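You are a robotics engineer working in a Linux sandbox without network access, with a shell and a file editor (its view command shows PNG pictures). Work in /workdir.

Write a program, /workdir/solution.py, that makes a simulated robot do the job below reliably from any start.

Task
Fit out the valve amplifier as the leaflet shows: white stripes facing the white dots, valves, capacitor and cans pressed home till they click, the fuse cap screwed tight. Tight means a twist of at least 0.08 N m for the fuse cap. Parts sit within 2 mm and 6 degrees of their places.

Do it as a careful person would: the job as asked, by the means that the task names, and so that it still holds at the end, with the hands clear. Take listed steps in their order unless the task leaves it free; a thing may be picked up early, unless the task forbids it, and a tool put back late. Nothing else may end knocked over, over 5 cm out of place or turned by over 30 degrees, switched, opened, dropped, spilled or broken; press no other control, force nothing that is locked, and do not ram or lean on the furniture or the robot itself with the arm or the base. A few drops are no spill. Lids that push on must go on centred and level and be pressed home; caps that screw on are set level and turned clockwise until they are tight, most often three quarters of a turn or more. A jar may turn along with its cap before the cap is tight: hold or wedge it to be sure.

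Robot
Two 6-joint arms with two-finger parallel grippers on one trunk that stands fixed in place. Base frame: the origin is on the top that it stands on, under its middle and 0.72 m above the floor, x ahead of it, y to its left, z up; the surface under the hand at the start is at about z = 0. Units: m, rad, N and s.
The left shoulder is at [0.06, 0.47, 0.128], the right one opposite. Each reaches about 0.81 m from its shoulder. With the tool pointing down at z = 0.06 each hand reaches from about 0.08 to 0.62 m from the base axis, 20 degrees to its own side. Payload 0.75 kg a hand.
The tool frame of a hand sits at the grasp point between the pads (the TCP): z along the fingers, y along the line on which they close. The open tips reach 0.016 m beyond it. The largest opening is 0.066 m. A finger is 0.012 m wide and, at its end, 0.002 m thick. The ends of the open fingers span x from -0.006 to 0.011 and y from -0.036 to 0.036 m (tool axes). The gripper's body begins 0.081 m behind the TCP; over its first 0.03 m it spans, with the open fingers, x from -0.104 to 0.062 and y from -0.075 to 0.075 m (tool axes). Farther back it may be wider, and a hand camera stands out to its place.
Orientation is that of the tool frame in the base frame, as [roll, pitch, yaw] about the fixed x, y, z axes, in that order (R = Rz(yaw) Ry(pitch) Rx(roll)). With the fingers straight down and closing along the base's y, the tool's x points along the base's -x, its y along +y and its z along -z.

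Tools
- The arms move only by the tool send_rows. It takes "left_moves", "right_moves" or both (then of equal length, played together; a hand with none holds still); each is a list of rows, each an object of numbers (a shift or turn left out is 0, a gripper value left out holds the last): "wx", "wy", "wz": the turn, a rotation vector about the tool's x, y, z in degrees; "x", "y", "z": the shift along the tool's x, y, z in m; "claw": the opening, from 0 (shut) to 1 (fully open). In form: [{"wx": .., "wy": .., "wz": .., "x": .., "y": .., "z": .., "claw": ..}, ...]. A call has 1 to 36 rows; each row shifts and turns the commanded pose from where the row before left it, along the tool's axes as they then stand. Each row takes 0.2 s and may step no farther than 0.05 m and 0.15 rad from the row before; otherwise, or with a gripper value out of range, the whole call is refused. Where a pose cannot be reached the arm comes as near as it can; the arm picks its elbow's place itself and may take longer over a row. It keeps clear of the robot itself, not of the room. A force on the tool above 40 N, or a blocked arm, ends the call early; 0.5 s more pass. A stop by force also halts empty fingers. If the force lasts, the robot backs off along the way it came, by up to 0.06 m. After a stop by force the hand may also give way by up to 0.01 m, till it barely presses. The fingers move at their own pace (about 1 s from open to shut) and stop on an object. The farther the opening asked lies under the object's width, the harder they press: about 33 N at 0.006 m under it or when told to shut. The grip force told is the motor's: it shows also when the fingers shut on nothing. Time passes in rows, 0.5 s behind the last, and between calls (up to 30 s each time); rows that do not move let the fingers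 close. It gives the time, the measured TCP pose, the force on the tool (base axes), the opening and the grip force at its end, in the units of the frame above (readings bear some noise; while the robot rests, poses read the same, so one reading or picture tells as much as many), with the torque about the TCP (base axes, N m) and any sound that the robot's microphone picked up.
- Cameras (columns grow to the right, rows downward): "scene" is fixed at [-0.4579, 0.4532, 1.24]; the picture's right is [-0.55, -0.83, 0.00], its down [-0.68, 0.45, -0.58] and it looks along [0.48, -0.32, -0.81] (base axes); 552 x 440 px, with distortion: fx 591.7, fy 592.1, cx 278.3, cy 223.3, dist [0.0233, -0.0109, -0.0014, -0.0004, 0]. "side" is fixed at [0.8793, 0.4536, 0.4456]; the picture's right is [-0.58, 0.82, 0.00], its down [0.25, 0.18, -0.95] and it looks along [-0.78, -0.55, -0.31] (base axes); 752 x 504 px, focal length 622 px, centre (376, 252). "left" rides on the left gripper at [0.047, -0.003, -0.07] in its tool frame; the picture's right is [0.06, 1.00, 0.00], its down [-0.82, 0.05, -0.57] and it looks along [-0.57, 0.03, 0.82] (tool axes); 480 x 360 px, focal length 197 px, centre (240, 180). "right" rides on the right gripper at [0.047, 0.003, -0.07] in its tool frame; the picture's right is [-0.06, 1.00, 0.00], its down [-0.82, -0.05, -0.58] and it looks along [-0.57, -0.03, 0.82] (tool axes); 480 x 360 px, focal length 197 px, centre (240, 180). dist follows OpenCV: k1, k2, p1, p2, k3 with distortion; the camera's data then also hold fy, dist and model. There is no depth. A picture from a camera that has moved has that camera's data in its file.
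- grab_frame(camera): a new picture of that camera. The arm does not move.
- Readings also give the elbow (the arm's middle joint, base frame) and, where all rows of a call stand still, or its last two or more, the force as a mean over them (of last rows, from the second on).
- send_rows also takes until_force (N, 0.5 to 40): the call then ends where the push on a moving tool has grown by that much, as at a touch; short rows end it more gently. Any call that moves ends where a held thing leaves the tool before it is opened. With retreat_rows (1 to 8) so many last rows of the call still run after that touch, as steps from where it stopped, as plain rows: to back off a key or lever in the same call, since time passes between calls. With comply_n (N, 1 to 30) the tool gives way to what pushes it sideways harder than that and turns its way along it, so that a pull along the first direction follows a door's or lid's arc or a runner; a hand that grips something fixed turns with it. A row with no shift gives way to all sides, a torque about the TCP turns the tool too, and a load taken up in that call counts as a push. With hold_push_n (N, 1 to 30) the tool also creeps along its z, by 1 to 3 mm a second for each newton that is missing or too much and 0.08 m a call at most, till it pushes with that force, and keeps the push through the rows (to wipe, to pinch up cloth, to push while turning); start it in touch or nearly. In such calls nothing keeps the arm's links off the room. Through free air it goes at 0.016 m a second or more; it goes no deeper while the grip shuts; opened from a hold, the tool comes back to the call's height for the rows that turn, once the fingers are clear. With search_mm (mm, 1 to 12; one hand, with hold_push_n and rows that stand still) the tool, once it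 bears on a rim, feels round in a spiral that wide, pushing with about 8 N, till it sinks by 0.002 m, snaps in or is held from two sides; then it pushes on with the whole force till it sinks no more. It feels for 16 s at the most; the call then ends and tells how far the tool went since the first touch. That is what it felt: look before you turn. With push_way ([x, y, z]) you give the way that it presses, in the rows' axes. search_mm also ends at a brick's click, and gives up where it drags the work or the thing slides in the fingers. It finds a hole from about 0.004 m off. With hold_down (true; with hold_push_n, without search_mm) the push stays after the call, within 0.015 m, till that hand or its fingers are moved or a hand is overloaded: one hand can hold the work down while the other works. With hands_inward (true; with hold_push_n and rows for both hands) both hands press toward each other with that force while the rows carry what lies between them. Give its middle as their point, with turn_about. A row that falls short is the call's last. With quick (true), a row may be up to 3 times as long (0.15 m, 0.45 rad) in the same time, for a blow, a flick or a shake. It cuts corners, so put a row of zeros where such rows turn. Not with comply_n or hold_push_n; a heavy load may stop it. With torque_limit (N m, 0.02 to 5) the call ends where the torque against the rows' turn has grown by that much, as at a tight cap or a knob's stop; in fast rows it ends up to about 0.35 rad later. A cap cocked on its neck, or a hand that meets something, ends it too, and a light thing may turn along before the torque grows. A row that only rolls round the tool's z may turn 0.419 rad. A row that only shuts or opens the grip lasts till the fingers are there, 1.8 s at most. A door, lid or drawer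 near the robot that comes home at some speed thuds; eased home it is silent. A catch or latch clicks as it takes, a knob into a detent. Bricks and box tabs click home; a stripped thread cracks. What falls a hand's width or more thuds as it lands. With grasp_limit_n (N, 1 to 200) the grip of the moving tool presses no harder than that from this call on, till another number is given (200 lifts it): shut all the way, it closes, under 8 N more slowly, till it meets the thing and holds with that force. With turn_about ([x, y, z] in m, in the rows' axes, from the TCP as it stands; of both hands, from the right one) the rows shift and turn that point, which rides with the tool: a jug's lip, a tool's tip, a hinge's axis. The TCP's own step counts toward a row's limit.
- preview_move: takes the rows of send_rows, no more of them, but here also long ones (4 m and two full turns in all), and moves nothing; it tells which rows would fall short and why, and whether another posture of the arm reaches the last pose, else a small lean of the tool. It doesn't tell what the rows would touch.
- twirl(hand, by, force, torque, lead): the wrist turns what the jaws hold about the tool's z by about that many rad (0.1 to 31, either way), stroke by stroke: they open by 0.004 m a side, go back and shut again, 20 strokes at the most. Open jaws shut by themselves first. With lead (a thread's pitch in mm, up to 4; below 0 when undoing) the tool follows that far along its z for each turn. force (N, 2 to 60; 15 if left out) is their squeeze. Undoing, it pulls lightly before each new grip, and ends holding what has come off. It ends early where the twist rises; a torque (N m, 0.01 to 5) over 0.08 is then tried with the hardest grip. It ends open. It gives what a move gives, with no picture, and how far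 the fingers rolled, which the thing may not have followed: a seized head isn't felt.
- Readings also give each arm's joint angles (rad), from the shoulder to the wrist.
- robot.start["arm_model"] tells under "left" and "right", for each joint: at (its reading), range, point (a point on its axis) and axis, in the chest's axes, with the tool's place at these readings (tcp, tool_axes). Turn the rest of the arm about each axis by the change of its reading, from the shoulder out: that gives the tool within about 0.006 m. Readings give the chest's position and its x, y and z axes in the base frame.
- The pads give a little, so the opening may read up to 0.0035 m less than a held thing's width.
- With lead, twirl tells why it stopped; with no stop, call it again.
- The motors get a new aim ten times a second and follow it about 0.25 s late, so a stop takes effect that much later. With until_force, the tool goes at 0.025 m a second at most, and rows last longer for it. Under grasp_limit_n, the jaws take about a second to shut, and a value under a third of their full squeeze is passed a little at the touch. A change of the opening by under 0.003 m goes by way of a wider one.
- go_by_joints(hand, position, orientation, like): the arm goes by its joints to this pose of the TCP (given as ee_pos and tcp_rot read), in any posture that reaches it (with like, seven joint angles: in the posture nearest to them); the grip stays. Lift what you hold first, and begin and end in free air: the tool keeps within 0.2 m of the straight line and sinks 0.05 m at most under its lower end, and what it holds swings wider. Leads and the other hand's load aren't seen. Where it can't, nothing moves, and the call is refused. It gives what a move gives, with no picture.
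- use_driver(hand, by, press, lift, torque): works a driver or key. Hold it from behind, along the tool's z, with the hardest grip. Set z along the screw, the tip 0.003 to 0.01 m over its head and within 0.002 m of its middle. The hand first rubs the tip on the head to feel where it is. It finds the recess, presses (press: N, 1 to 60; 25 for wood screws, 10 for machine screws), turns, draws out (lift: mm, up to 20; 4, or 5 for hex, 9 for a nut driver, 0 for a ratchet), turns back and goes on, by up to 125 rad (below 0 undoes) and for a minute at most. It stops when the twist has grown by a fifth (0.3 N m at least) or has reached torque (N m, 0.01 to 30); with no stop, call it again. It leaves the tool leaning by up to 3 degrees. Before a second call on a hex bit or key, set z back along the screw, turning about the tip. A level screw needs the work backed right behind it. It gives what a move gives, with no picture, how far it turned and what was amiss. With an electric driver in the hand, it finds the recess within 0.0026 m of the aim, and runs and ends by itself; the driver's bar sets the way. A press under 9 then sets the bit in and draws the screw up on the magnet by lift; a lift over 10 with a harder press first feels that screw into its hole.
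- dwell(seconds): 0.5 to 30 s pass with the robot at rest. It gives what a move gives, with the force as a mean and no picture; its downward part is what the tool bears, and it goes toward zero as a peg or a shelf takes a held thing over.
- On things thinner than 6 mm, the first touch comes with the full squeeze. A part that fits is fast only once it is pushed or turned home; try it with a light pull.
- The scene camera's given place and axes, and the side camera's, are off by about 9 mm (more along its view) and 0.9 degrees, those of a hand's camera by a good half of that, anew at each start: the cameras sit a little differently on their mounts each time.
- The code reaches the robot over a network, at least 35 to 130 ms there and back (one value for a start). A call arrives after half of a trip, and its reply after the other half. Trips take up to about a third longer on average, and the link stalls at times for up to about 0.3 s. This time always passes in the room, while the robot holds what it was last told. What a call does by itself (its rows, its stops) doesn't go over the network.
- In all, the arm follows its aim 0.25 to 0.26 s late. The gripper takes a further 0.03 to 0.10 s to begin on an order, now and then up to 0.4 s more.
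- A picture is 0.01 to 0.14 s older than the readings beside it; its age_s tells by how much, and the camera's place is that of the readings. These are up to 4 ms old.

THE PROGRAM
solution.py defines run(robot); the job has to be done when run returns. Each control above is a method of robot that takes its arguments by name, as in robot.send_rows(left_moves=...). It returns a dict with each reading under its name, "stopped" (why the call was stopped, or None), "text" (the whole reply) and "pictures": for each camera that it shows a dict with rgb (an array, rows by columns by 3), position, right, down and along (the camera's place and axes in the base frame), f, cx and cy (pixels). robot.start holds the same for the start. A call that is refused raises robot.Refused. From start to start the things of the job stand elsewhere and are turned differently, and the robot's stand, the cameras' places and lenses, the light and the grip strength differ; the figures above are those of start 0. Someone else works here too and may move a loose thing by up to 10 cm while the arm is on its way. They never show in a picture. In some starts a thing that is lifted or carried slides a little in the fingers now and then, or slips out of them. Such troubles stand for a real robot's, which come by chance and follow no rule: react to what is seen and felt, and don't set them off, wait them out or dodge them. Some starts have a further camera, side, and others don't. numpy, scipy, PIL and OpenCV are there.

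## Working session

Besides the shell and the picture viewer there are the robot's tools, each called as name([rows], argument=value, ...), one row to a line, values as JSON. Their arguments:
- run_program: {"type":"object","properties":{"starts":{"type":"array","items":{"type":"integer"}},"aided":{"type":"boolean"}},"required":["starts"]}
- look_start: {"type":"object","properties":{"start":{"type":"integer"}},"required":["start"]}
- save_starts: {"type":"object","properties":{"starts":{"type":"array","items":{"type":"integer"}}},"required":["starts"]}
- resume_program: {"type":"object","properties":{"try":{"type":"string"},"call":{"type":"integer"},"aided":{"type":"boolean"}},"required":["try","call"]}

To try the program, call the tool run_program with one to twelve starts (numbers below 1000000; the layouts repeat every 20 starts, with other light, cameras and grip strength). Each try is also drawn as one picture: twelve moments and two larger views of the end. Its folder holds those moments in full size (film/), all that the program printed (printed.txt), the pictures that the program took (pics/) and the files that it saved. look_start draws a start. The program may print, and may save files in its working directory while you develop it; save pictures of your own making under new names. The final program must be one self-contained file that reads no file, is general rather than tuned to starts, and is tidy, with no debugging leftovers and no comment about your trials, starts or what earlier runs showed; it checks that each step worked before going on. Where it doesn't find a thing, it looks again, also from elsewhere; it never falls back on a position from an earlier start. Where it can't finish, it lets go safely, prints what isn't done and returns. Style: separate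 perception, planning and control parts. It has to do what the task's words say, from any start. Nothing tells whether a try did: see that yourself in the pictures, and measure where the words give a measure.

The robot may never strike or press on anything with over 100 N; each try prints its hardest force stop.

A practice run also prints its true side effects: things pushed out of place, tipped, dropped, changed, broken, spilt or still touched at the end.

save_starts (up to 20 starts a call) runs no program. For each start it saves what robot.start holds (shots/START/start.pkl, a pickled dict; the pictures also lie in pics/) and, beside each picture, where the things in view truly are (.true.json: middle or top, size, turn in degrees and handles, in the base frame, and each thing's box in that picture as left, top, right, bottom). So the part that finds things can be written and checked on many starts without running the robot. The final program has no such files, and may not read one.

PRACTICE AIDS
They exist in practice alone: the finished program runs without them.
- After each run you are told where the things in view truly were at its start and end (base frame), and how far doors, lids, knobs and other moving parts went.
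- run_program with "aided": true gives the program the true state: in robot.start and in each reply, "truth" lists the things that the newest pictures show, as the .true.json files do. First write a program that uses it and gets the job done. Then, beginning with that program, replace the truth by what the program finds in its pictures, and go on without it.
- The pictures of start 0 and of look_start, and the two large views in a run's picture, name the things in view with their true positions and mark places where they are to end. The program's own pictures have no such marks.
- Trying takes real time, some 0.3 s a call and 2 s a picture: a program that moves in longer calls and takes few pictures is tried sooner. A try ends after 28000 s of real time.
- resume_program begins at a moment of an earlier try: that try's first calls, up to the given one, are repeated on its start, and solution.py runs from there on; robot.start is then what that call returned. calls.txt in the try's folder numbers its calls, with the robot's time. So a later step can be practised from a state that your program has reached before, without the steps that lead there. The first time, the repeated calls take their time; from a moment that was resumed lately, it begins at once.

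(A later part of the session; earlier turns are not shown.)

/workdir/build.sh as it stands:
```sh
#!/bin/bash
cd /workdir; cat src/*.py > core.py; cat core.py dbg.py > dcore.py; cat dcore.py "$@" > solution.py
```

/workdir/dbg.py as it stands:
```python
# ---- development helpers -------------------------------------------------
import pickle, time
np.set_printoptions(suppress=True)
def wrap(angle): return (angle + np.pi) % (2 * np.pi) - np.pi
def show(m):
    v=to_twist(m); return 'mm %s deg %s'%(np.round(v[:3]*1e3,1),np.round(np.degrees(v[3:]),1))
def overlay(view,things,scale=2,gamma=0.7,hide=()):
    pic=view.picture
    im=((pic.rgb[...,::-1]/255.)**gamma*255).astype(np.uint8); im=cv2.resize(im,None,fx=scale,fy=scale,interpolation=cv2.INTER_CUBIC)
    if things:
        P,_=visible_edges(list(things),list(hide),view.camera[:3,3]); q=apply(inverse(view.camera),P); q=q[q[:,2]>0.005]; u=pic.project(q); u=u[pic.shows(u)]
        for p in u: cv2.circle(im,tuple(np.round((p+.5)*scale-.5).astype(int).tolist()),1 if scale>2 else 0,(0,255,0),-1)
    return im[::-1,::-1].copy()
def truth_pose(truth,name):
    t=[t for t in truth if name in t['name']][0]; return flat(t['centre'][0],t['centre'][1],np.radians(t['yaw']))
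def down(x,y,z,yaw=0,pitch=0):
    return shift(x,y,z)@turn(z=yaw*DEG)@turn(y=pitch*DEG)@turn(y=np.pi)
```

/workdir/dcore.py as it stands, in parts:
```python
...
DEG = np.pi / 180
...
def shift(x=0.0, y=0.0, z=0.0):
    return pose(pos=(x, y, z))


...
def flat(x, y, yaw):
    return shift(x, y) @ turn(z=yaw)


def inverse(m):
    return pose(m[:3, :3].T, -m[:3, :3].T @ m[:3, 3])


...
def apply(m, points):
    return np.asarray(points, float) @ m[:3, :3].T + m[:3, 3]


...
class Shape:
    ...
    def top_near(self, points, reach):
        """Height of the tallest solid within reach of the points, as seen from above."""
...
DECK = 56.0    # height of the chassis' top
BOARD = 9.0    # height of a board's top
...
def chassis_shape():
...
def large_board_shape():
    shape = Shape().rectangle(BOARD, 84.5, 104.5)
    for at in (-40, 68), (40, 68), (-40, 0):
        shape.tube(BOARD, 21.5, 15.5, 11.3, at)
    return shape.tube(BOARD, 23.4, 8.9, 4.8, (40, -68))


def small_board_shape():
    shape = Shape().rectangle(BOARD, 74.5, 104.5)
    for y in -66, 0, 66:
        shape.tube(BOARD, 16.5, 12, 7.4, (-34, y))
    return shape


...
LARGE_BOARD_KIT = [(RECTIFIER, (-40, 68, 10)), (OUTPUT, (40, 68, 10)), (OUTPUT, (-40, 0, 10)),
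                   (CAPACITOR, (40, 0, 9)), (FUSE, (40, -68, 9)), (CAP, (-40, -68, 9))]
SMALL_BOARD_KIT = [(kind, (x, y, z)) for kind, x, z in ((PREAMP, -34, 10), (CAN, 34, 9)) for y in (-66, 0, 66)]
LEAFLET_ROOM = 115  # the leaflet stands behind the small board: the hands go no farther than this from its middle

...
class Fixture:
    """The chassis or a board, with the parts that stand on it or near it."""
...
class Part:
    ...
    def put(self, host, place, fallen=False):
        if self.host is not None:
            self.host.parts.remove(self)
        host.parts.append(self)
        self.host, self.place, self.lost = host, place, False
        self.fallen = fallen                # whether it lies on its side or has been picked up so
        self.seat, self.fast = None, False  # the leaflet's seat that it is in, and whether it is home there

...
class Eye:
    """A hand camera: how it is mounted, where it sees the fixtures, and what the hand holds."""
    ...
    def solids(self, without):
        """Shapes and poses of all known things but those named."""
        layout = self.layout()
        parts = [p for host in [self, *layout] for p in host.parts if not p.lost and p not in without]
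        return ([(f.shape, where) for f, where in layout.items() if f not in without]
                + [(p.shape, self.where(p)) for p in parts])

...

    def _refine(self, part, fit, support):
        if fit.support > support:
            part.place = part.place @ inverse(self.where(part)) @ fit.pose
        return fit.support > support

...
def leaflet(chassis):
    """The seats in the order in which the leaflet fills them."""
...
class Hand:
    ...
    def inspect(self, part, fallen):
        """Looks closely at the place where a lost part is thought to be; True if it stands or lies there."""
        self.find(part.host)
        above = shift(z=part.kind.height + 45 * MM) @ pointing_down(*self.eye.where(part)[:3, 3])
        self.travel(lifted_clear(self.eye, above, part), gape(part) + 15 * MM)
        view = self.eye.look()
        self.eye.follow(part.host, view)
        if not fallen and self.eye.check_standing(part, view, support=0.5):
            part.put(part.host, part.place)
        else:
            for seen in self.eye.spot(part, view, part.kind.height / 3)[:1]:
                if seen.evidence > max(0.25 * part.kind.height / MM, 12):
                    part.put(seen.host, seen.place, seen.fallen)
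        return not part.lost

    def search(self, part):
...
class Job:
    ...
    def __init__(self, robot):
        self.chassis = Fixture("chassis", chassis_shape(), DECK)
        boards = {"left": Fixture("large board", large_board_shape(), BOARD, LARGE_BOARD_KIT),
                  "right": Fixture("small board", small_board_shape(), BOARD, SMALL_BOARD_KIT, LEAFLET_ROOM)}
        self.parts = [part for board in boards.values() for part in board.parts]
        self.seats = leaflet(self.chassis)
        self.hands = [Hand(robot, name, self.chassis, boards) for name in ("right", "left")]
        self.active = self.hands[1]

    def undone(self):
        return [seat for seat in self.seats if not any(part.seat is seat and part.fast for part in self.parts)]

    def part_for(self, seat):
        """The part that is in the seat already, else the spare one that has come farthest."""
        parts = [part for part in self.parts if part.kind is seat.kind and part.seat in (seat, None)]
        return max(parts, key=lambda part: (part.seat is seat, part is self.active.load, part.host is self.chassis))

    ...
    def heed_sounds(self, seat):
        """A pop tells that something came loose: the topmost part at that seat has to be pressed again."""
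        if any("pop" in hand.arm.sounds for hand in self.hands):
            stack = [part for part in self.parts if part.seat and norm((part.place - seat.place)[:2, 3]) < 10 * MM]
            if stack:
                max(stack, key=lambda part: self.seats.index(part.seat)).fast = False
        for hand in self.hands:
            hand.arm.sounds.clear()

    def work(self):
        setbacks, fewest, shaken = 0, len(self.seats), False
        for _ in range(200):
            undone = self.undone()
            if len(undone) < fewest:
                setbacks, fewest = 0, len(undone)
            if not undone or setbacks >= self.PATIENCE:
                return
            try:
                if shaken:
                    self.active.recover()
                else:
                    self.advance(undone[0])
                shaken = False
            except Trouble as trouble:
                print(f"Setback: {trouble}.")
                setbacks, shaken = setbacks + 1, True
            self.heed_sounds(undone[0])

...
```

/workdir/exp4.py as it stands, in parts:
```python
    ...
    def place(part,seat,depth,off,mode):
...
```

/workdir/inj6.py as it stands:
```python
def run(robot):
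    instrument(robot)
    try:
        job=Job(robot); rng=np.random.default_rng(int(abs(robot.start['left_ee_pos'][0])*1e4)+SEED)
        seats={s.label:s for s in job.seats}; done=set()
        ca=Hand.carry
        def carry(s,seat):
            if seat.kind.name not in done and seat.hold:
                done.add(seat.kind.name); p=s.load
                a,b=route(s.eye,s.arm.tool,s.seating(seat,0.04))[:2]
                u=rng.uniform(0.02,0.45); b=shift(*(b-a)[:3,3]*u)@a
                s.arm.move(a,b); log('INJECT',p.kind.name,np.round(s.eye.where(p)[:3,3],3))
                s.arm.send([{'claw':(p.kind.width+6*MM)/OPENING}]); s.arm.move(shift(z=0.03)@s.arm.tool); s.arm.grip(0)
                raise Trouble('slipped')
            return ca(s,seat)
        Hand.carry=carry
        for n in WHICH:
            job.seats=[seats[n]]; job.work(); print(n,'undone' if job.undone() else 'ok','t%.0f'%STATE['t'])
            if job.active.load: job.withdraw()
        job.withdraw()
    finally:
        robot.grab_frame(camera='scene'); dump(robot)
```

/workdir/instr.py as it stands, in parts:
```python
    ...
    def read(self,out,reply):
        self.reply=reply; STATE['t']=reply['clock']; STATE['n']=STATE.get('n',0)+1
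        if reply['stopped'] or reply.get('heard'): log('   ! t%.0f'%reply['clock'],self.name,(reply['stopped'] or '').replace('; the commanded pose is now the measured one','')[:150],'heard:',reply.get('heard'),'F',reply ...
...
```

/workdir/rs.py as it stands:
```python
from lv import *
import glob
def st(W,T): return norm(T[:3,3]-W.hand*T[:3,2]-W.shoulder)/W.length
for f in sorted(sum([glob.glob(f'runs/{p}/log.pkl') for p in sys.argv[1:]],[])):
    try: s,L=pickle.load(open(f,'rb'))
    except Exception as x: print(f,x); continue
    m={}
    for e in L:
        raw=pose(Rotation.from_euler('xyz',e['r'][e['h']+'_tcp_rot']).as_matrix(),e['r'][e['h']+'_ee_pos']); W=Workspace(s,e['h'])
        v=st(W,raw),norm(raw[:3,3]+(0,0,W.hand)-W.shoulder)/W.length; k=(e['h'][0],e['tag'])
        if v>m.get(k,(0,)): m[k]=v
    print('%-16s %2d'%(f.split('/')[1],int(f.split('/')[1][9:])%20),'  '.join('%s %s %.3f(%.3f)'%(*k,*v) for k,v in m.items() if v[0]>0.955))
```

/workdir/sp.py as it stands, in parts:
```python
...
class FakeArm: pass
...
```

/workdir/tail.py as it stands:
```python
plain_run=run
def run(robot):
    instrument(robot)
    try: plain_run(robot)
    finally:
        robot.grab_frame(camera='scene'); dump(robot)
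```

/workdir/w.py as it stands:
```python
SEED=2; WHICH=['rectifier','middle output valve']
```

View /workdir/v/a.png

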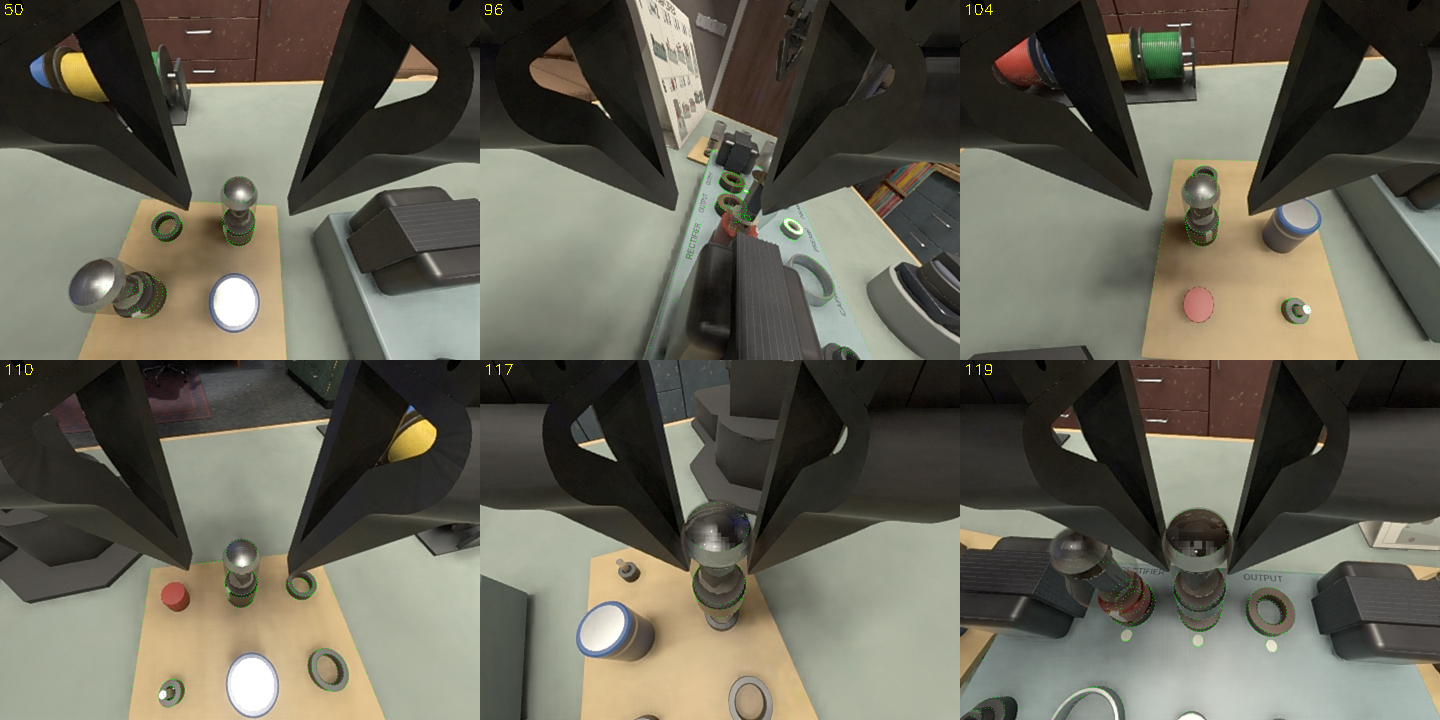

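```bash
cd /workdir && python3 - <<'EOF'
def sub(f,a,b,n=1):
    s=open(f).read(); assert s.count(a)==n,(f,a,s.count(a)); open(f,'w').write(s.replace(a,b))
S='src/40_scene.py'; H='src/70_hand.py'; J='src/80_job.py'
sub(S,'''    def _refine(self, part, fit, support):
''','''    def clashes(self, part):
        """Whether a part, placed as it is, would reach into another known thing."""
        shares = (0.3, 0.6, 0.9) if part.fallen else 0.9
        points = apply(self.where(part), np.outer(shares, (0, 0, part.kind.height)))
        return any(shape.top_near(point[None], part.kind.radius / 2) > max(point[2], 0)
                   for shape, where in self.solids([part]) for point in apply(inverse(where), points))

    def _refine(self, part, fit, support):
''')
sub(H,'''        return not part.lost
''','''        return not part.lost and not self.eye.clashes(part)
''')
sub(J,'''        self.active = self.hands[1]
''','''        self.active = self.hands[1]
        self.breakage = False  # whether something was heard to break
''')
sub(J,'''        """A pop tells that something came loose: the topmost part at that seat has to be pressed again."""
        if any("pop" in hand.arm.sounds for hand in self.hands):
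''','''        """Notes a crash. After a pop, the topmost part at that seat is loose and has to be pressed again."""
        sounds = [sound for hand in self.hands for sound in hand.arm.sounds]
        self.breakage |= "crash" in sounds
        if "pop" in sounds:
''')
sub(J,'''            if not undone or setbacks >= self.PATIENCE:
''','''            if not undone or setbacks >= self.PATIENCE or self.breakage and self.part_for(undone[0]).lost:
''')
EOF
grep -l "heard: crash" runs/*/log.txt; cp -r src src_v5d; echo "SEED=3; WHICH=['capacitor','fuse cap','middle preamp valve','middle can']" > w.py; ./build.sh instr.py w.py inj6.py && python3 - <<'EOF'
from dcore import *
from sp import FakeArm
ch=Fixture("chassis",chassis_shape(),DECK); L=Fixture("large board",large_board_shape(),BOARD,LARGE_BOARD_KIT); S=Fixture("small board",small_board_shape(),BOARD,SMALL_BOARD_KIT)
eye=Eye.__new__(Eye); eye.arm=FakeArm(); eye.fixtures=[ch,L,S]; eye.tracks={}; eye.parts=[]
ch.pose=flat(0.25,0.0,-90*DEG); L.pose=flat(0.25,0.27,-90*DEG); S.pose=flat(0.26,-0.265,-90*DEG)
parts=L.parts+S.parts
for seat in leaflet(ch):
    p=[p for p in parts if p.kind is seat.kind and not p.seat][0]; a=eye.clashes(p)
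    q=[q for q in parts if q.kind is p.kind and q is not p]
    d=None
    if q: p.put(q[0].host,q[0].place@shift(0.004)); d=eye.clashes(p)
    p.put(ch,seat.place); p.seat=seat
    print(seat.label,'home',a,'seated',eye.clashes(p),'duplicate',d)
EOF
python3 ij.py 038_start18 038_start5 038_start13 | grep -v "sighting\|spot" | cut -c1-120
```

```text
runs/032_start2/log.txt
runs/033_start6/log.txt
runs/038_start14/log.txt
rectifier home False seated False duplicate None
middle output valve home False seated False duplicate True
right output valve home False seated False duplicate True
capacitor home False seated False duplicate None
fuse home False seated False duplicate None
fuse cap home False seated False duplicate None
left preamp valve home False seated False duplicate True
middle preamp valve home False seated False duplicate True
right preamp valve home False seated False duplicate True
left can home False seated False duplicate True
middle can home False seated False duplicate True
right can home False seated False duplicate True
##### 038_start18
INJECT rectifier [0.323 0.261 0.143]
TROUBLE t74 slipped
== t76 left search rectifier
        T rectifier valve [0.229, 0.278, 0.027] yaw -76.0 tilt 87 (137 mm)
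== t98 left gather rectifier
      GRASP 7 room 6
        T output valve [0.27, 0.372, 0.022] yaw 2.0 tilt 103 (63 mm)
        T rectifier valve [0.223, 0.301, 0.071] yaw -76.0 tilt 86 (50 mm)
== t131 left lay_down None
== t151 left search rectifier
        T output valve [0.261, 0.374, 0.022] yaw 50.0 tilt 103 (9 mm)
        T rectifier valve [0.297, 0.453, 0.018] yaw 178.0 tilt 87 (177 mm)
== t175 left gather rectifier
        T output valve [0.243, 0.374, 0.022] yaw 164.0 tilt 102 (18 mm)
        T rectifier valve [0.298, 0.446, 0.069] yaw 178.0 tilt 87 (51 mm)
== t203 left offer None
        T rectifier valve [0.254, -0.028, 0.247] yaw 8.0 tilt 47 (508 mm)
== t213 right accept rectifier
== t234 right carry waiting rectifier
        T rectifier valve [0.124, 0.006, 0.127] yaw -36.0 tilt 1 (180 mm)
        T rectifier valve [0.125, 0.023, 0.064] yaw -36.0 tilt 1 (65 mm)
        T rectifier valve [0.127, 0.021, 0.049] yaw -35.0 tilt 0 (15 mm)
== t257 left pick rectifier
        T rectifier valve [0.128, 0.022, 0.099] yaw -35.0 tilt 0 (50 mm)
== t284 left carry rectifier
INJECT output valve [0.321 0.202 0.183]
TROUBLE t334 slipped
== t336 left search output valve
        T output valve [0.291, 0.245, 0.025] yaw 175.0 tilt 92 (88 mm)
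== t340 left gather output valve
      GRASP 12 room 7
        T output valve [0.291, 0.247, 0.075] yaw 180.0 tilt 92 (50 mm)
        T smoothing capacitor [0.257, 0.239, 0.038] yaw -89.0 tilt 0 (3 mm)
== t366 left lay_down None
== t379 left search output valve
        T output valve [0.289, 0.46, 0.016] yaw -178.0 tilt 92 (221 mm)
== t401 left gather output valve
        T output valve [0.24, 0.387, 0.073] yaw 164.0 tilt 102 (52 mm)
== t430 left offer None
        T output valve [0.261, -0.023, 0.238] yaw 22.0 tilt 42 (442 mm)
== t439 right accept output valve
== t460 right carry waiting output valve
        T output valve [0.127, 0.023, 0.13] yaw -18.0 tilt 0 (178 mm)
        T output valve [0.127, 0.02, 0.056] yaw -19.0 tilt 0 (74 mm)
        T output valve [0.128, 0.023, 0.046] yaw -19.0 tilt 0 (10 mm)
== t483 left pick output valve
        T output valve [0.128, 0.026, 0.093] yaw -19.0 tilt 0 (47 mm)
== t512 left carry middle output valve
##### 038_start5
INJECT rectifier [ 0.154 -0.042  0.104]
TROUBLE t131 slipped
== t132 right search rectifier
        T rectifier valve [0.084, -0.076, 0.018] yaw 79.0 tilt 88 (94 mm)
== t149 right gather rectifier
        T rectifier valve [0.088, -0.074, 0.069] yaw 79.0 tilt 88 (51 mm)
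== t192 right offer None
        T rectifier valve [0.258, 0.023, 0.237] yaw 54.0 tilt 48 (258 mm)
== t197 left accept rectifier
== t218 left carry waiting rectifier
        T rectifier valve [0.119, -0.044, 0.183] yaw 103.0 tilt 0 (163 mm)
        T rectifier valve [0.123, -0.039, 0.06] yaw 102.0 tilt 1 (123 mm)
        T rectifier valve [0.125, -0.038, 0.049] yaw 102.0 tilt 1 (11 mm)
== t238 right pick rectifier
        T rectifier valve [0.124, -0.041, 0.096] yaw 102.0 tilt 1 (47 mm)
== t276 right carry rectifier
INJECT output valve [ 0.15  -0.049  0.122]
TROUBLE t375 slipped
== t377 right search output valve
        T output valve [0.078, 0.0, 0.016] yaw -146.0 tilt 92 (95 mm)
== t393 right gather output valve
        T output valve [0.078, 0.001, 0.066] yaw -147.0 tilt 92 (50 mm)
== t426 right offer None
        T output valve [0.259, 0.018, 0.238] yaw -161.0 tilt 46 (250 mm)
== t431 left accept output valve
== t455 left carry waiting output valve
        T output valve [0.126, -0.04, 0.178] yaw -114.0 tilt 1 (157 mm)
        T output valve [0.122, -0.038, 0.055] yaw -91.0 tilt 1 (123 mm)
        T output valve [0.125, -0.039, 0.045] yaw -92.0 tilt 0 (10 mm)
== t479 right pick output valve
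        T output valve [0.125, -0.038, 0.097] yaw -92.0 tilt 0 (52 mm)
== t499 right carry middle output valve
##### 038_start13
INJECT rectifier [0.283 0.241 0.131]
   ! t71 left  heard: thud F [-3.0, 3.5, -2.1] Tz 0.01 w 44.2 p [0.2845, 0.2414, 0.2048]
TROUBLE t74 slipped
== t76 left search rectifier
        T rectifier valve [0.278, 0.241, 0.058] yaw -55.0 tilt 0 (107 mm)
== t97 left pick rectifier
        T rectifier valve [0.278, 0.24, 0.107] yaw -56.0 tilt 1 (49 mm)
== t114 left carry rectifier
INJECT output valve [0.272 0.145 0.179]
TROUBLE t162 slipped
== t163 left search output valve
        T output valve [0.366, 0.158, 0.016] yaw -91.0 tilt 92 (139 mm)
== t182 left gather output valve
        T output valve [0.363, 0.159, 0.066] yaw -90.0 tilt 92 (50 mm)
== t211 left offer None
        T output valve [0.268, -0.013, 0.247] yaw 124.0 tilt 47 (267 mm)
== t216 right accept output valve
== t237 right carry waiting output valve
        T output valve [0.182, -0.021, 0.139] yaw 76.0 tilt 2 (138 mm)
        T output valve [0.183, -0.022, 0.113] yaw 76.0 tilt 1 (26 mm)
        T output valve [0.183, -0.022, 0.102] yaw 76.0 tilt 1 (11 mm)
== t253 right pick output valve
        T output valve [0.183, -0.022, 0.144] yaw 76.0 tilt 1 (42 mm)
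== t283 right carry middle output valve
```

```bash
cd /workdir && ./build.sh instr.py tail.py && python3 -c "import solution"
```

```text
(no output)
```

run_program(starts=[411000,422021,433042,444065,455089,466116,477137,488154])

```text
start 411000: the program ran to its end; ended at 679 s after 540 calls; force stops 0; side effects: none; picture: runs/039_start411000/film.png
truly, at the start (base frame, m): amplifier chassis middle [0.189, -0.002, 0.058], turned -98.0 degrees; ceramic fuse middle [0.142, 0.24, 0.025], turned -90.0 degrees; rectifier valve middle [0.278, 0.32, 0.059], turned -50.0 degrees; output valve middle [0.278, 0.24, 0.056], turned -145.0 degrees; output valve middle [0.21, 0.32, 0.056], turned -65.0 degrees; smoothing capacitor middle [0.21, 0.24, 0.038], turned -90.0 degrees; fuse cap middle [0.142, 0.32, 0.022], turned -90.0 degrees; preamp valve middle [0.147, -0.245, 0.037], turned -87.0 degrees; preamp valve middle [0.212, -0.241, 0.037], turned -87.0 degrees; preamp valve middle [0.278, -0.238, 0.037], turned -87.0 degrees; screening can middle [0.15, -0.313, 0.041], turned -87.0 degrees; screening can middle [0.216, -0.309, 0.041], turned -87.0 degrees; screening can middle [0.282, -0.306, 0.041], turned -87.0 degrees; large valve board middle [0.21, 0.28, 0.012], turned -90.0 degrees; amplifier leaflet middle [0.453, -0.352, 0.133], turned -86.0 degrees; small valve board middle [0.214, -0.275, 0.009], turned -87.0 degrees
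truly, at the end (base frame, m): amplifier chassis middle [0.189, -0.002, 0.058], turned -98.0 degrees; ceramic fuse middle [0.169, 0.128, 0.072], turned -97.0 degrees; rectifier valve middle [0.236, 0.048, 0.106], turned -98.0 degrees; output valve middle [0.228, -0.008, 0.103], turned -98.0 degrees; output valve middle [0.22, -0.063, 0.103], turned -98.0 degrees; smoothing capacitor middle [0.16, 0.067, 0.085], turned -98.0 degrees; fuse cap middle [0.169, 0.128, 0.08], turned -97.0 degrees; preamp valve middle [0.143, -0.052, 0.086], turned -98.0 degrees; screening can middle [0.151, 0.003, 0.088], turned -98.0 degrees; screening can middle [0.143, -0.052, 0.088], turned -98.0 degrees; screening can middle [0.135, -0.107, 0.088], turned -98.0 degrees; large valve board middle [0.208, 0.282, 0.012], turned -89.0 degrees; small valve board middle [0.213, -0.278, 0.009], turned -86.0 degrees; amplifier leaflet middle [0.453, -0.352, 0.133], turned -86.0 degrees
The amplifier is fitted out.

start 422021: the program ran to its end; ended at 697 s after 537 calls; force stops 0; side effects: none; picture: runs/039_start422021/film.png
truly, at the start (base frame, m): amplifier chassis middle [0.193, 0.006, 0.058], turned -81.0 degrees; ceramic fuse middle [0.186, 0.253, 0.025], turned -93.0 degrees; rectifier valve middle [0.325, 0.326, 0.059], turned -53.0 degrees; output valve middle [0.321, 0.246, 0.056], turned -148.0 degrees; output valve middle [0.258, 0.33, 0.056], turned -68.0 degrees; smoothing capacitor middle [0.254, 0.25, 0.038], turned -93.0 degrees; fuse cap middle [0.19, 0.333, 0.022], turned -93.0 degrees; preamp valve middle [0.196, -0.24, 0.037], turned -93.0 degrees; preamp valve middle [0.262, -0.244, 0.037], turned -93.0 degrees; preamp valve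 middle [0.328, -0.247, 0.037], turned -93.0 degrees; screening can middle [0.192, -0.308, 0.041], turned -93.0 degrees; screening can middle [0.258, -0.312, 0.041], turned -93.0 degrees; screening can middle [0.324, -0.315, 0.041], turned -93.0 degrees; small valve board middle [0.26, -0.278, 0.009], turned -93.0 degrees; large valve board middle [0.256, 0.29, 0.012], turned -93.0 degrees; amplifier leaflet middle [0.499, -0.418, 0.133], turned -85.0 degrees
truly, at the end (base frame, m): amplifier chassis middle [0.193, 0.006, 0.058], turned -81.0 degrees; ceramic fuse middle [0.136, 0.124, 0.072], turned -81.0 degrees; rectifier valve middle [0.224, 0.068, 0.106], turned -81.0 degrees; output valve middle [0.233, 0.012, 0.103], turned -81.0 degrees; output valve middle [0.241, -0.043, 0.103], turned -81.0 degrees; smoothing capacitor middle [0.146, 0.063, 0.085], turned -81.0 degrees; fuse cap middle [0.137, 0.125, 0.08], turned -80.0 degrees; preamp valve middle [0.156, 0.0, 0.086], turned -81.0 degrees; preamp valve middle [0.164, -0.055, 0.086], turned -81.0 degrees; preamp valve middle [0.173, -0.11, 0.086], turned -81.0 degrees; screening can middle [0.156, 0.0, 0.088], turned -81.0 degrees; screening can middle [0.164, -0.055, 0.088], turned -81.0 degrees; screening can middle [0.173, -0.11, 0.088], turned -81.0 degrees; small valve board middle [0.258, -0.28, 0.009], turned -93.0 degrees; large valve board middle [0.253, 0.292, 0.012], turned -92.0 degrees; amplifier leaflet middle [0.499, -0.418, 0.133], turned -85.0 degrees
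The amplifier is fitted out.

start 433042: the program ran to its end; ended at 792 s after 608 calls; force stops 0; side effects: none; picture: runs/039_start433042/film.png
truly, at the start (base frame, m): amplifier chassis middle [0.242, -0.094, 0.058], turned -96.0 degrees; ceramic fuse middle [0.183, 0.137, 0.025], turned -90.0 degrees; rectifier valve middle [0.32, 0.216, 0.059], turned -50.0 degrees; output valve middle [0.319, 0.136, 0.056], turned -145.0 degrees; output valve middle [0.252, 0.216, 0.056], turned -65.0 degrees; smoothing capacitor middle [0.251, 0.136, 0.038], turned -90.0 degrees; fuse cap middle [0.184, 0.217, 0.022], turned -90.0 degrees; preamp valve middle [0.196, -0.343, 0.037], turned -86.0 degrees; preamp valve middle [0.261, -0.338, 0.037], turned -86.0 degrees; preamp valve middle [0.327, -0.333, 0.037], turned -86.0 degrees; screening can middle [0.201, -0.411, 0.041], turned -86.0 degrees; screening can middle [0.266, -0.406, 0.041], turned -86.0 degrees; screening can middle [0.332, -0.401, 0.041], turned -86.0 degrees; small valve board middle [0.264, -0.372, 0.009], turned -86.0 degrees; amplifier leaflet middle [0.509, -0.442, 0.133], turned -85.0 degrees; large valve board middle [0.251, 0.176, 0.012], turned -90.0 degrees
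truly, at the end (base frame, m): amplifier chassis middle [0.242, -0.094, 0.058], turned -96.0 degrees; ceramic fuse middle [0.217, 0.035, 0.072], turned -96.0 degrees; rectifier valve middle [0.288, -0.042, 0.106], turned -96.0 degrees; output valve middle [0.281, -0.098, 0.103], turned -96.0 degrees; output valve middle [0.275, -0.154, 0.103], turned -96.0 degrees; smoothing capacitor middle [0.211, -0.026, 0.086], turned -96.0 degrees; fuse cap middle [0.218, 0.036, 0.08], turned -105.0 degrees; preamp valve middle [0.198, -0.145, 0.086], turned -116.0 degrees; preamp valve middle [0.192, -0.201, 0.086], turned -96.0 degrees; screening can middle [0.204, -0.09, 0.088], turned -95.0 degrees; screening can middle [0.198, -0.145, 0.088], turned -96.0 degrees; screening can middle [0.192, -0.201, 0.088], turned -96.0 degrees; small valve board middle [0.262, -0.373, 0.009], turned -85.0 degrees; large valve board middle [0.25, 0.178, 0.012], turned -90.0 degrees; amplifier leaflet middle [0.509, -0.442, 0.133], turned -85.0 degrees
The amplifier is fitted out.

start 444065: the program ran to its end; ended at 798 s after 611 calls; force stops 0; side effects: none; picture: runs/039_start444065/film.png
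truly, at the start (base frame, m): amplifier chassis middle [0.238, -0.092, 0.058], turned -92.0 degrees; ceramic fuse middle [0.192, 0.14, 0.025], turned -90.0 degrees; rectifier valve middle [0.328, 0.22, 0.059], turned -50.0 degrees; output valve middle [0.328, 0.14, 0.056], turned -145.0 degrees; output valve middle [0.26, 0.22, 0.056], turned -65.0 degrees; smoothing capacitor middle [0.26, 0.14, 0.038], turned -90.0 degrees; fuse cap middle [0.192, 0.22, 0.022], turned -90.0 degrees; preamp valve middle [0.21, -0.343, 0.037], turned -100.0 degrees; preamp valve middle [0.275, -0.354, 0.037], turned -100.0 degrees; preamp valve middle [0.34, -0.365, 0.037], turned -100.0 degrees; screening can middle [0.199, -0.41, 0.041], turned -100.0 degrees; screening can middle [0.264, -0.421, 0.041], turned -100.0 degrees; screening can middle [0.329, -0.432, 0.041], turned -100.0 degrees; large valve board middle [0.26, 0.18, 0.012], turned -90.0 degrees; small valve board middle [0.27, -0.387, 0.009], turned -100.0 degrees; amplifier leaflet middle [0.519, -0.45, 0.133], turned -87.0 degrees
truly, at the end (base frame, m): amplifier chassis middle [0.238, -0.092, 0.058], turned -92.0 degrees; rectifier valve middle [0.279, -0.037, 0.106], turned -92.0 degrees; output valve middle [0.278, -0.093, 0.103], turned -92.0 degrees; output valve middle [0.276, -0.149, 0.103], turned -92.0 degrees; smoothing capacitor middle [0.202, -0.027, 0.086], turned -86.0 degrees; fuse cap middle [0.204, 0.035, 0.08], turned -88.0 degrees; preamp valve middle [0.2, -0.091, 0.086], turned -91.0 degrees; preamp valve middle [0.198, -0.147, 0.086], turned -92.0 degrees; preamp valve middle [0.197, -0.203, 0.086], turned -92.0 degrees; screening can middle [0.2, -0.091, 0.088], turned -92.0 degrees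; screening can middle [0.198, -0.147, 0.088], turned -91.0 degrees; screening can middle [0.197, -0.203, 0.088], turned -92.0 degrees; small valve board middle [0.266, -0.39, 0.009], turned -99.0 degrees; large valve board middle [0.26, 0.182, 0.012], turned -90.0 degrees; amplifier leaflet middle [0.519, -0.45, 0.133], turned -87.0 degrees; tall diffuser block middle [0.316, 0.536, -0.123], turned -86.0 degrees
Setback: the capacitor isn't where it was.
The amplifier is fitted out.

start 455089: the program ran to its end; ended at 789 s after 609 calls; force stops 0; side effects: none; picture: runs/039_start455089/film.png
truly, at the start (base frame, m): amplifier chassis middle [0.19, -0.046, 0.058], turned -85.0 degrees; ceramic fuse middle [0.192, 0.19, 0.025], turned -90.0 degrees; rectifier valve middle [0.328, 0.27, 0.059], turned -50.0 degrees; output valve middle [0.328, 0.19, 0.056], turned -145.0 degrees; output valve middle [0.26, 0.27, 0.056], turned -65.0 degrees; smoothing capacitor middle [0.26, 0.19, 0.038], turned -90.0 degrees; fuse cap middle [0.192, 0.27, 0.022], turned -90.0 degrees; preamp valve middle [0.212, -0.298, 0.037], turned -92.0 degrees; preamp valve middle [0.278, -0.3, 0.037], turned -92.0 degrees; preamp valve middle [0.344, -0.302, 0.037], turned -92.0 degrees; screening can middle [0.21, -0.366, 0.041], turned -92.0 degrees; screening can middle [0.276, -0.368, 0.041], turned -92.0 degrees; screening can middle [0.342, -0.37, 0.041], turned -92.0 degrees; small valve board middle [0.277, -0.334, 0.009], turned -92.0 degrees; amplifier leaflet middle [0.514, -0.428, 0.133], turned -92.0 degrees; large valve board middle [0.26, 0.23, 0.012], turned -90.0 degrees
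truly, at the end (base frame, m): amplifier chassis middle [0.19, -0.046, 0.058], turned -85.0 degrees; ceramic fuse middle [0.141, 0.076, 0.072], turned -85.0 degrees; rectifier valve middle [0.225, 0.014, 0.106], turned -85.0 degrees; output valve middle [0.23, -0.042, 0.103], turned -85.0 degrees; output valve middle [0.235, -0.098, 0.103], turned -85.0 degrees; smoothing capacitor middle [0.146, 0.015, 0.085], turned -85.0 degrees; fuse cap middle [0.141, 0.076, 0.08], turned -83.0 degrees; preamp valve middle [0.152, -0.049, 0.086], turned -85.0 degrees; preamp valve middle [0.157, -0.105, 0.086], turned -85.0 degrees; preamp valve middle [0.162, -0.161, 0.086], turned -84.0 degrees; screening can middle [0.152, -0.049, 0.088], turned -85.0 degrees; screening can middle [0.157, -0.105, 0.088], turned -84.0 degrees; screening can middle [0.162, -0.161, 0.088], turned -85.0 degrees; small valve board middle [0.277, -0.335, 0.009], turned -92.0 degrees; large valve board middle [0.257, 0.232, 0.012], turned -89.0 degrees; amplifier leaflet middle [0.514, -0.428, 0.133], turned -92.0 degrees
The amplifier is fitted out.

start 466116: the program ran to its end; ended at 703 s after 548 calls; force stops 0; side effects: none; picture: runs/039_start466116/film.png
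truly, at the start (base frame, m): amplifier chassis middle [0.219, 0.008, 0.058], turned -99.0 degrees; ceramic fuse middle [0.193, 0.25, 0.025], turned -87.0 degrees; rectifier valve middle [0.324, 0.338, 0.059], turned -47.0 degrees; output valve middle [0.329, 0.258, 0.056], turned -142.0 degrees; output valve middle [0.256, 0.334, 0.056], turned -62.0 degrees; smoothing capacitor middle [0.261, 0.254, 0.038], turned -87.0 degrees; fuse cap middle [0.188, 0.329, 0.022], turned -87.0 degrees; preamp valve middle [0.207, -0.243, 0.037], turned -101.0 degrees; preamp valve middle [0.271, -0.256, 0.037], turned -101.0 degrees; preamp valve middle [0.336, -0.269, 0.037], turned -101.0 degrees; screening can middle [0.193, -0.31, 0.041], turned -101.0 degrees; screening can middle [0.258, -0.323, 0.041], turned -101.0 degrees; screening can middle [0.323, -0.336, 0.041], turned -101.0 degrees; small valve board middle [0.265, -0.29, 0.009], turned -101.0 degrees; large valve board middle [0.258, 0.294, 0.012], turned -87.0 degrees; amplifier leaflet middle [0.499, -0.389, 0.133], turned -90.0 degrees
truly, at the end (base frame, m): amplifier chassis middle [0.219, 0.008, 0.058], turned -99.0 degrees; ceramic fuse middle [0.202, 0.138, 0.072], turned -99.0 degrees; rectifier valve middle [0.268, 0.056, 0.106], turned -99.0 degrees; output valve middle [0.259, 0.001, 0.103], turned -99.0 degrees; output valve middle [0.25, -0.054, 0.103], turned -100.0 degrees; smoothing capacitor middle [0.192, 0.077, 0.085], turned -100.0 degrees; fuse cap middle [0.202, 0.138, 0.08], turned -96.0 degrees; preamp valve middle [0.182, 0.014, 0.086], turned -99.0 degrees; preamp valve middle [0.173, -0.041, 0.086], turned -99.0 degrees; preamp valve middle [0.163, -0.097, 0.086], turned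 -89.0 degrees; screening can middle [0.182, 0.014, 0.088], turned -100.0 degrees; screening can middle [0.173, -0.041, 0.088], turned -99.0 degrees; screening can middle [0.163, -0.097, 0.088], turned -99.0 degrees; large valve board middle [0.256, 0.296, 0.012], turned -86.0 degrees; small valve board middle [0.261, -0.293, 0.009], turned -100.0 degrees; amplifier leaflet middle [0.499, -0.389, 0.133], turned -90.0 degrees
The amplifier is fitted out.

start 477137: the program ran to its end; ended at 730 s after 543 calls; force stops 0; side effects: none; picture: runs/039_start477137/film.png
truly, at the start (base frame, m): amplifier chassis middle [0.17, 0.004, 0.058], turned -80.0 degrees; ceramic fuse middle [0.192, 0.24, 0.025], turned -90.0 degrees; rectifier valve middle [0.328, 0.32, 0.059], turned -50.0 degrees; output valve middle [0.328, 0.24, 0.056], turned -145.0 degrees; output valve middle [0.26, 0.32, 0.056], turned -65.0 degrees; smoothing capacitor middle [0.26, 0.24, 0.038], turned -90.0 degrees; fuse cap middle [0.192, 0.32, 0.022], turned -90.0 degrees; preamp valve middle [0.202, -0.241, 0.037], turned -88.0 degrees; preamp valve middle [0.267, -0.238, 0.037], turned -88.0 degrees; preamp valve middle [0.333, -0.236, 0.037], turned -88.0 degrees; screening can middle [0.204, -0.309, 0.041], turned -88.0 degrees; screening can middle [0.27, -0.306, 0.041], turned -88.0 degrees; screening can middle [0.336, -0.304, 0.041], turned -88.0 degrees; large valve board middle [0.26, 0.28, 0.012], turned -90.0 degrees; small valve board middle [0.269, -0.272, 0.009], turned -88.0 degrees; amplifier leaflet middle [0.499, -0.424, 0.133], turned -89.0 degrees
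truly, at the end (base frame, m): amplifier chassis middle [0.17, 0.004, 0.058], turned -80.0 degrees; ceramic fuse middle [0.111, 0.122, 0.072], turned -80.0 degrees; rectifier valve middle [0.2, 0.066, 0.106], turned -81.0 degrees; output valve middle [0.21, 0.011, 0.103], turned -80.0 degrees; output valve middle [0.219, -0.044, 0.103], turned -80.0 degrees; smoothing capacitor middle [0.123, 0.06, 0.085], turned -86.0 degrees; fuse cap middle [0.112, 0.122, 0.08], turned -80.0 degrees; preamp valve middle [0.133, -0.002, 0.086], turned -80.0 degrees; preamp valve middle [0.142, -0.058, 0.086], turned -81.0 degrees; preamp valve middle [0.152, -0.113, 0.086], turned -68.0 degrees; screening can middle [0.133, -0.002, 0.088], turned -80.0 degrees; screening can middle [0.142, -0.058, 0.088], turned -75.0 degrees; screening can middle [0.152, -0.113, 0.088], turned -80.0 degrees; large valve board middle [0.258, 0.282, 0.012], turned -90.0 degrees; small valve board middle [0.266, -0.274, 0.009], turned -87.0 degrees; amplifier leaflet middle [0.499, -0.424, 0.133], turned -89.0 degrees
The amplifier is fitted out.

start 488154: the program ran to its end; ended at 680 s after 541 calls; force stops 0; side effects: none; picture: runs/039_start488154/film.png
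truly, at the start (base frame, m): amplifier chassis middle [0.234, -0.012, 0.058], turned -87.0 degrees; ceramic fuse middle [0.176, 0.25, 0.025], turned -97.0 degrees; rectifier valve middle [0.32, 0.313, 0.059], turned -57.0 degrees; output valve middle [0.311, 0.234, 0.056], turned -152.0 degrees; output valve middle [0.253, 0.321, 0.056], turned -72.0 degrees; smoothing capacitor middle [0.243, 0.242, 0.038], turned -97.0 degrees; fuse cap middle [0.185, 0.329, 0.022], turned -97.0 degrees; preamp valve middle [0.199, -0.237, 0.037], turned -90.0 degrees; preamp valve middle [0.265, -0.237, 0.037], turned -90.0 degrees; preamp valve middle [0.331, -0.237, 0.037], turned -90.0 degrees; screening can middle [0.199, -0.305, 0.041], turned -90.0 degrees; screening can middle [0.265, -0.305, 0.041], turned -90.0 degrees; screening can middle [0.331, -0.305, 0.041], turned -90.0 degrees; small valve board middle [0.265, -0.271, 0.009], turned -90.0 degrees; large valve board middle [0.248, 0.282, 0.012], turned -97.0 degrees; amplifier leaflet middle [0.501, -0.425, 0.133], turned -87.0 degrees
truly, at the end (base frame, m): amplifier chassis middle [0.234, -0.012, 0.058], turned -87.0 degrees; rectifier valve middle [0.272, 0.046, 0.106], turned -88.0 degrees; output valve middle [0.274, -0.01, 0.103], turned -87.0 degrees; output valve middle [0.277, -0.066, 0.103], turned -87.0 degrees; smoothing capacitor middle [0.193, 0.05, 0.085], turned -87.0 degrees; fuse cap middle [0.19, 0.112, 0.08], turned -86.0 degrees; preamp valve middle [0.199, -0.07, 0.086], turned -87.0 degrees; preamp valve middle [0.202, -0.126, 0.086], turned -88.0 degrees; screening can middle [0.196, -0.014, 0.088], turned -87.0 degrees; screening can middle [0.199, -0.07, 0.088], turned -87.0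 degrees; screening can middle [0.202, -0.126, 0.088], turned -88.0 degrees; large valve board middle [0.246, 0.283, 0.012], turned -96.0 degrees; small valve board middle [0.262, -0.272, 0.009], turned -89.0 degrees; amplifier leaflet middle [0.501, -0.425, 0.133], turned -87.0 degrees
The amplifier is fitted out.
```

```bash
cd /workdir; python3 rs.py '039*' 2>&1 | tail -12; python3 sm.py $(ls runs | grep ^039) 2>&1 | cut -c1-170 | head -70; ./build.sh instr.py w.py inj6.py; cat w.py
```

```text
039_start411000   0 l carry 0.968(0.974)
039_start422021   1 l carry 0.990(0.986)
039_start433042   2 l None 0.981(0.940)
039_start444065   5 l None 0.984(0.944)  l carry 0.961(0.964)
039_start455089   9 l None 0.955(0.921)  l carry 0.990(0.983)
039_start466116  16 l carry 0.989(0.999)
039_start477137  17 l carry 0.986(0.973)
039_start488154  14 l carry 0.991(0.990)
##### 039_start411000
== t282 left carry fuse
      fuse held 0.78/18 mm [0.1 1.  3.1] deg [ 0.6 -0.1  0. ]
== t566 right insert left can
      can held 0.74/71 mm [0.  0.1 7.8] deg [-0. -0. -0.]
== t632 right pick can
      can held 0.72/71 mm [ 0.2 -0.2  7.8] deg [-0.  -0.3  0. ]
##### 039_start422021
== t78 left insert rectifier
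      rectifier held 0.70/99 mm [ 0.1  0.2 12.3] deg [ 0.2 -0.1  0. ]
== t156 left insert waiting output valve
      output valve held 0.66/84 mm [-0.   0.2 11.6] deg [ 0.   0.1 -0. ]
== t210 right insert right output valve
      output valve held 0.73/87 mm [ 0.1  0.3 11.4] deg [ 0.3 -0.1  0. ]
== t269 left pick fuse
      fuse held 0.80/17 mm [0.1 3.6 2.3] deg [ 4.2 -0.1  0. ]
== t644 right pick can
      can held 0.71/73 mm [ 0.  -0.   7.9] deg [-0.1 -0.2  0. ]
##### 039_start433042
== t75 left carry waiting rectifier
      rectifier held 0.74/106 mm [ 0.2  0.  12.1] deg [-0.  -0.1  0. ]
== t79 left insert waiting rectifier
      rectifier held 0.74/106 mm [ 0.   0.  12.3] deg [ 0.1  0.  -0. ]
      rectifier held 0.68/106 mm [ 0.   0.  12.2] deg [-0. -0.  0.]
== t164 left insert waiting output valve
      output valve held 0.70/93 mm [ 0.1  0.2 11.5] deg [ 0.1 -0.  -0. ]
== t209 right insert middle output valve
      stripe -5.8 (0.53)
== t242 left carry waiting output valve
      stripe 7.0 (0.28)
== t246 left insert waiting output valve
      output valve held 0.72/97 mm [-0.  -0.6 10.3] deg [-1.7  0.2  0. ]
      output valve held 0.71/96 mm [ 0.1 -0.1 10.9] deg [-0.8  0.   0. ]
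== t267 right pick output valve
      output valve held 0.74/92 mm [-0.9  0.3 13.3] deg [0.5 0.7 0. ]
== t287 right carry right output valve
      output valve held 0.74/92 mm [-0.3  0.2 11.5] deg [0.1 0.1 0. ]
== t349 left pick fuse
      fuse held 0.70/18 mm [ 0.2  6.4 -2.2] deg [12.3 -0.1 -0. ]
== t366 left carry fuse
      fuse held 0.80/17 mm [0.2 3.4 3.7] deg [ 4.7 -0.1 -0. ]
== t638 right insert right preamp valve
      preamp valve held 0.78/23 mm [-0.1  0.7  7.6] deg [1.2 0.2 0. ]
##### 039_start444065
== t75 left carry waiting rectifier
      rectifier held 0.74/103 mm [ 0.1  0.5 11.5] deg [ 0.1 -0.1  0. ]
== t79 left insert waiting rectifier
      rectifier held 0.72/102 mm [ 0.1  0.1 12.2] deg [-0.  -0.1  0. ]
      rectifier held 0.72/102 mm [ 0.   0.2 11.8] deg [-0.1  0.   0. ]
== t101 right pick rectifier
      rectifier held 0.72/101 mm [ 0.2 -0.3 12.1] deg [-0.2 -0.2 -0. ]
== t168 left carry waiting output valve
      output valve held 0.71/93 mm [ 0.   0.1 11.5] deg [-0.  -0.1  0. ]
== t172 left insert waiting output valve
      output valve held 0.71/93 mm [-0.1  0.1 11.4] deg [-0.   0.1 -0. ]
      output valve held 0.71/93 mm [-0.   0.  11.3] deg [-0.1 -0.  -0. ]
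== t195 right pick output valve
      output valve held 0.67/87 mm [-1.6 -0.2 13.2] deg [ 0.4  1.3 -0. ]
== t211 right carry middle output valve
      output valve held 0.75/87 mm [-0.4  0.  11.5] deg [0.1 0.1 0. ]
== t248 left carry waiting output valve
      output valve held 0.75/95 mm [ 0.2  0.1 11.5] deg [ 0.1 -0.2  0. ]
== t252 left insert waiting output valve
      output valve held 0.68/94 mm [ 0.   0.1 11.5] deg [ 0.1 -0.1  0. ]
      output valve held 0.69/94 mm [-0.3 -0.1 11.5] deg [-0.1  0.3 -0. ]
== t314 left pick capacitor
      capacitor stands 0.05/142 mm [-0.6  0.2  0. ] deg [-0. -0.  0.]
TROUBLE t317 the capacitor isn't where it was
== t320 left search capacitor
      capacitor stands 0.02/141 mm [0.1 0.4 0. ] deg [-0.  0. -0.]
SEED=3; WHICH=['capacitor','fuse cap','middle preamp valve','middle can']
```

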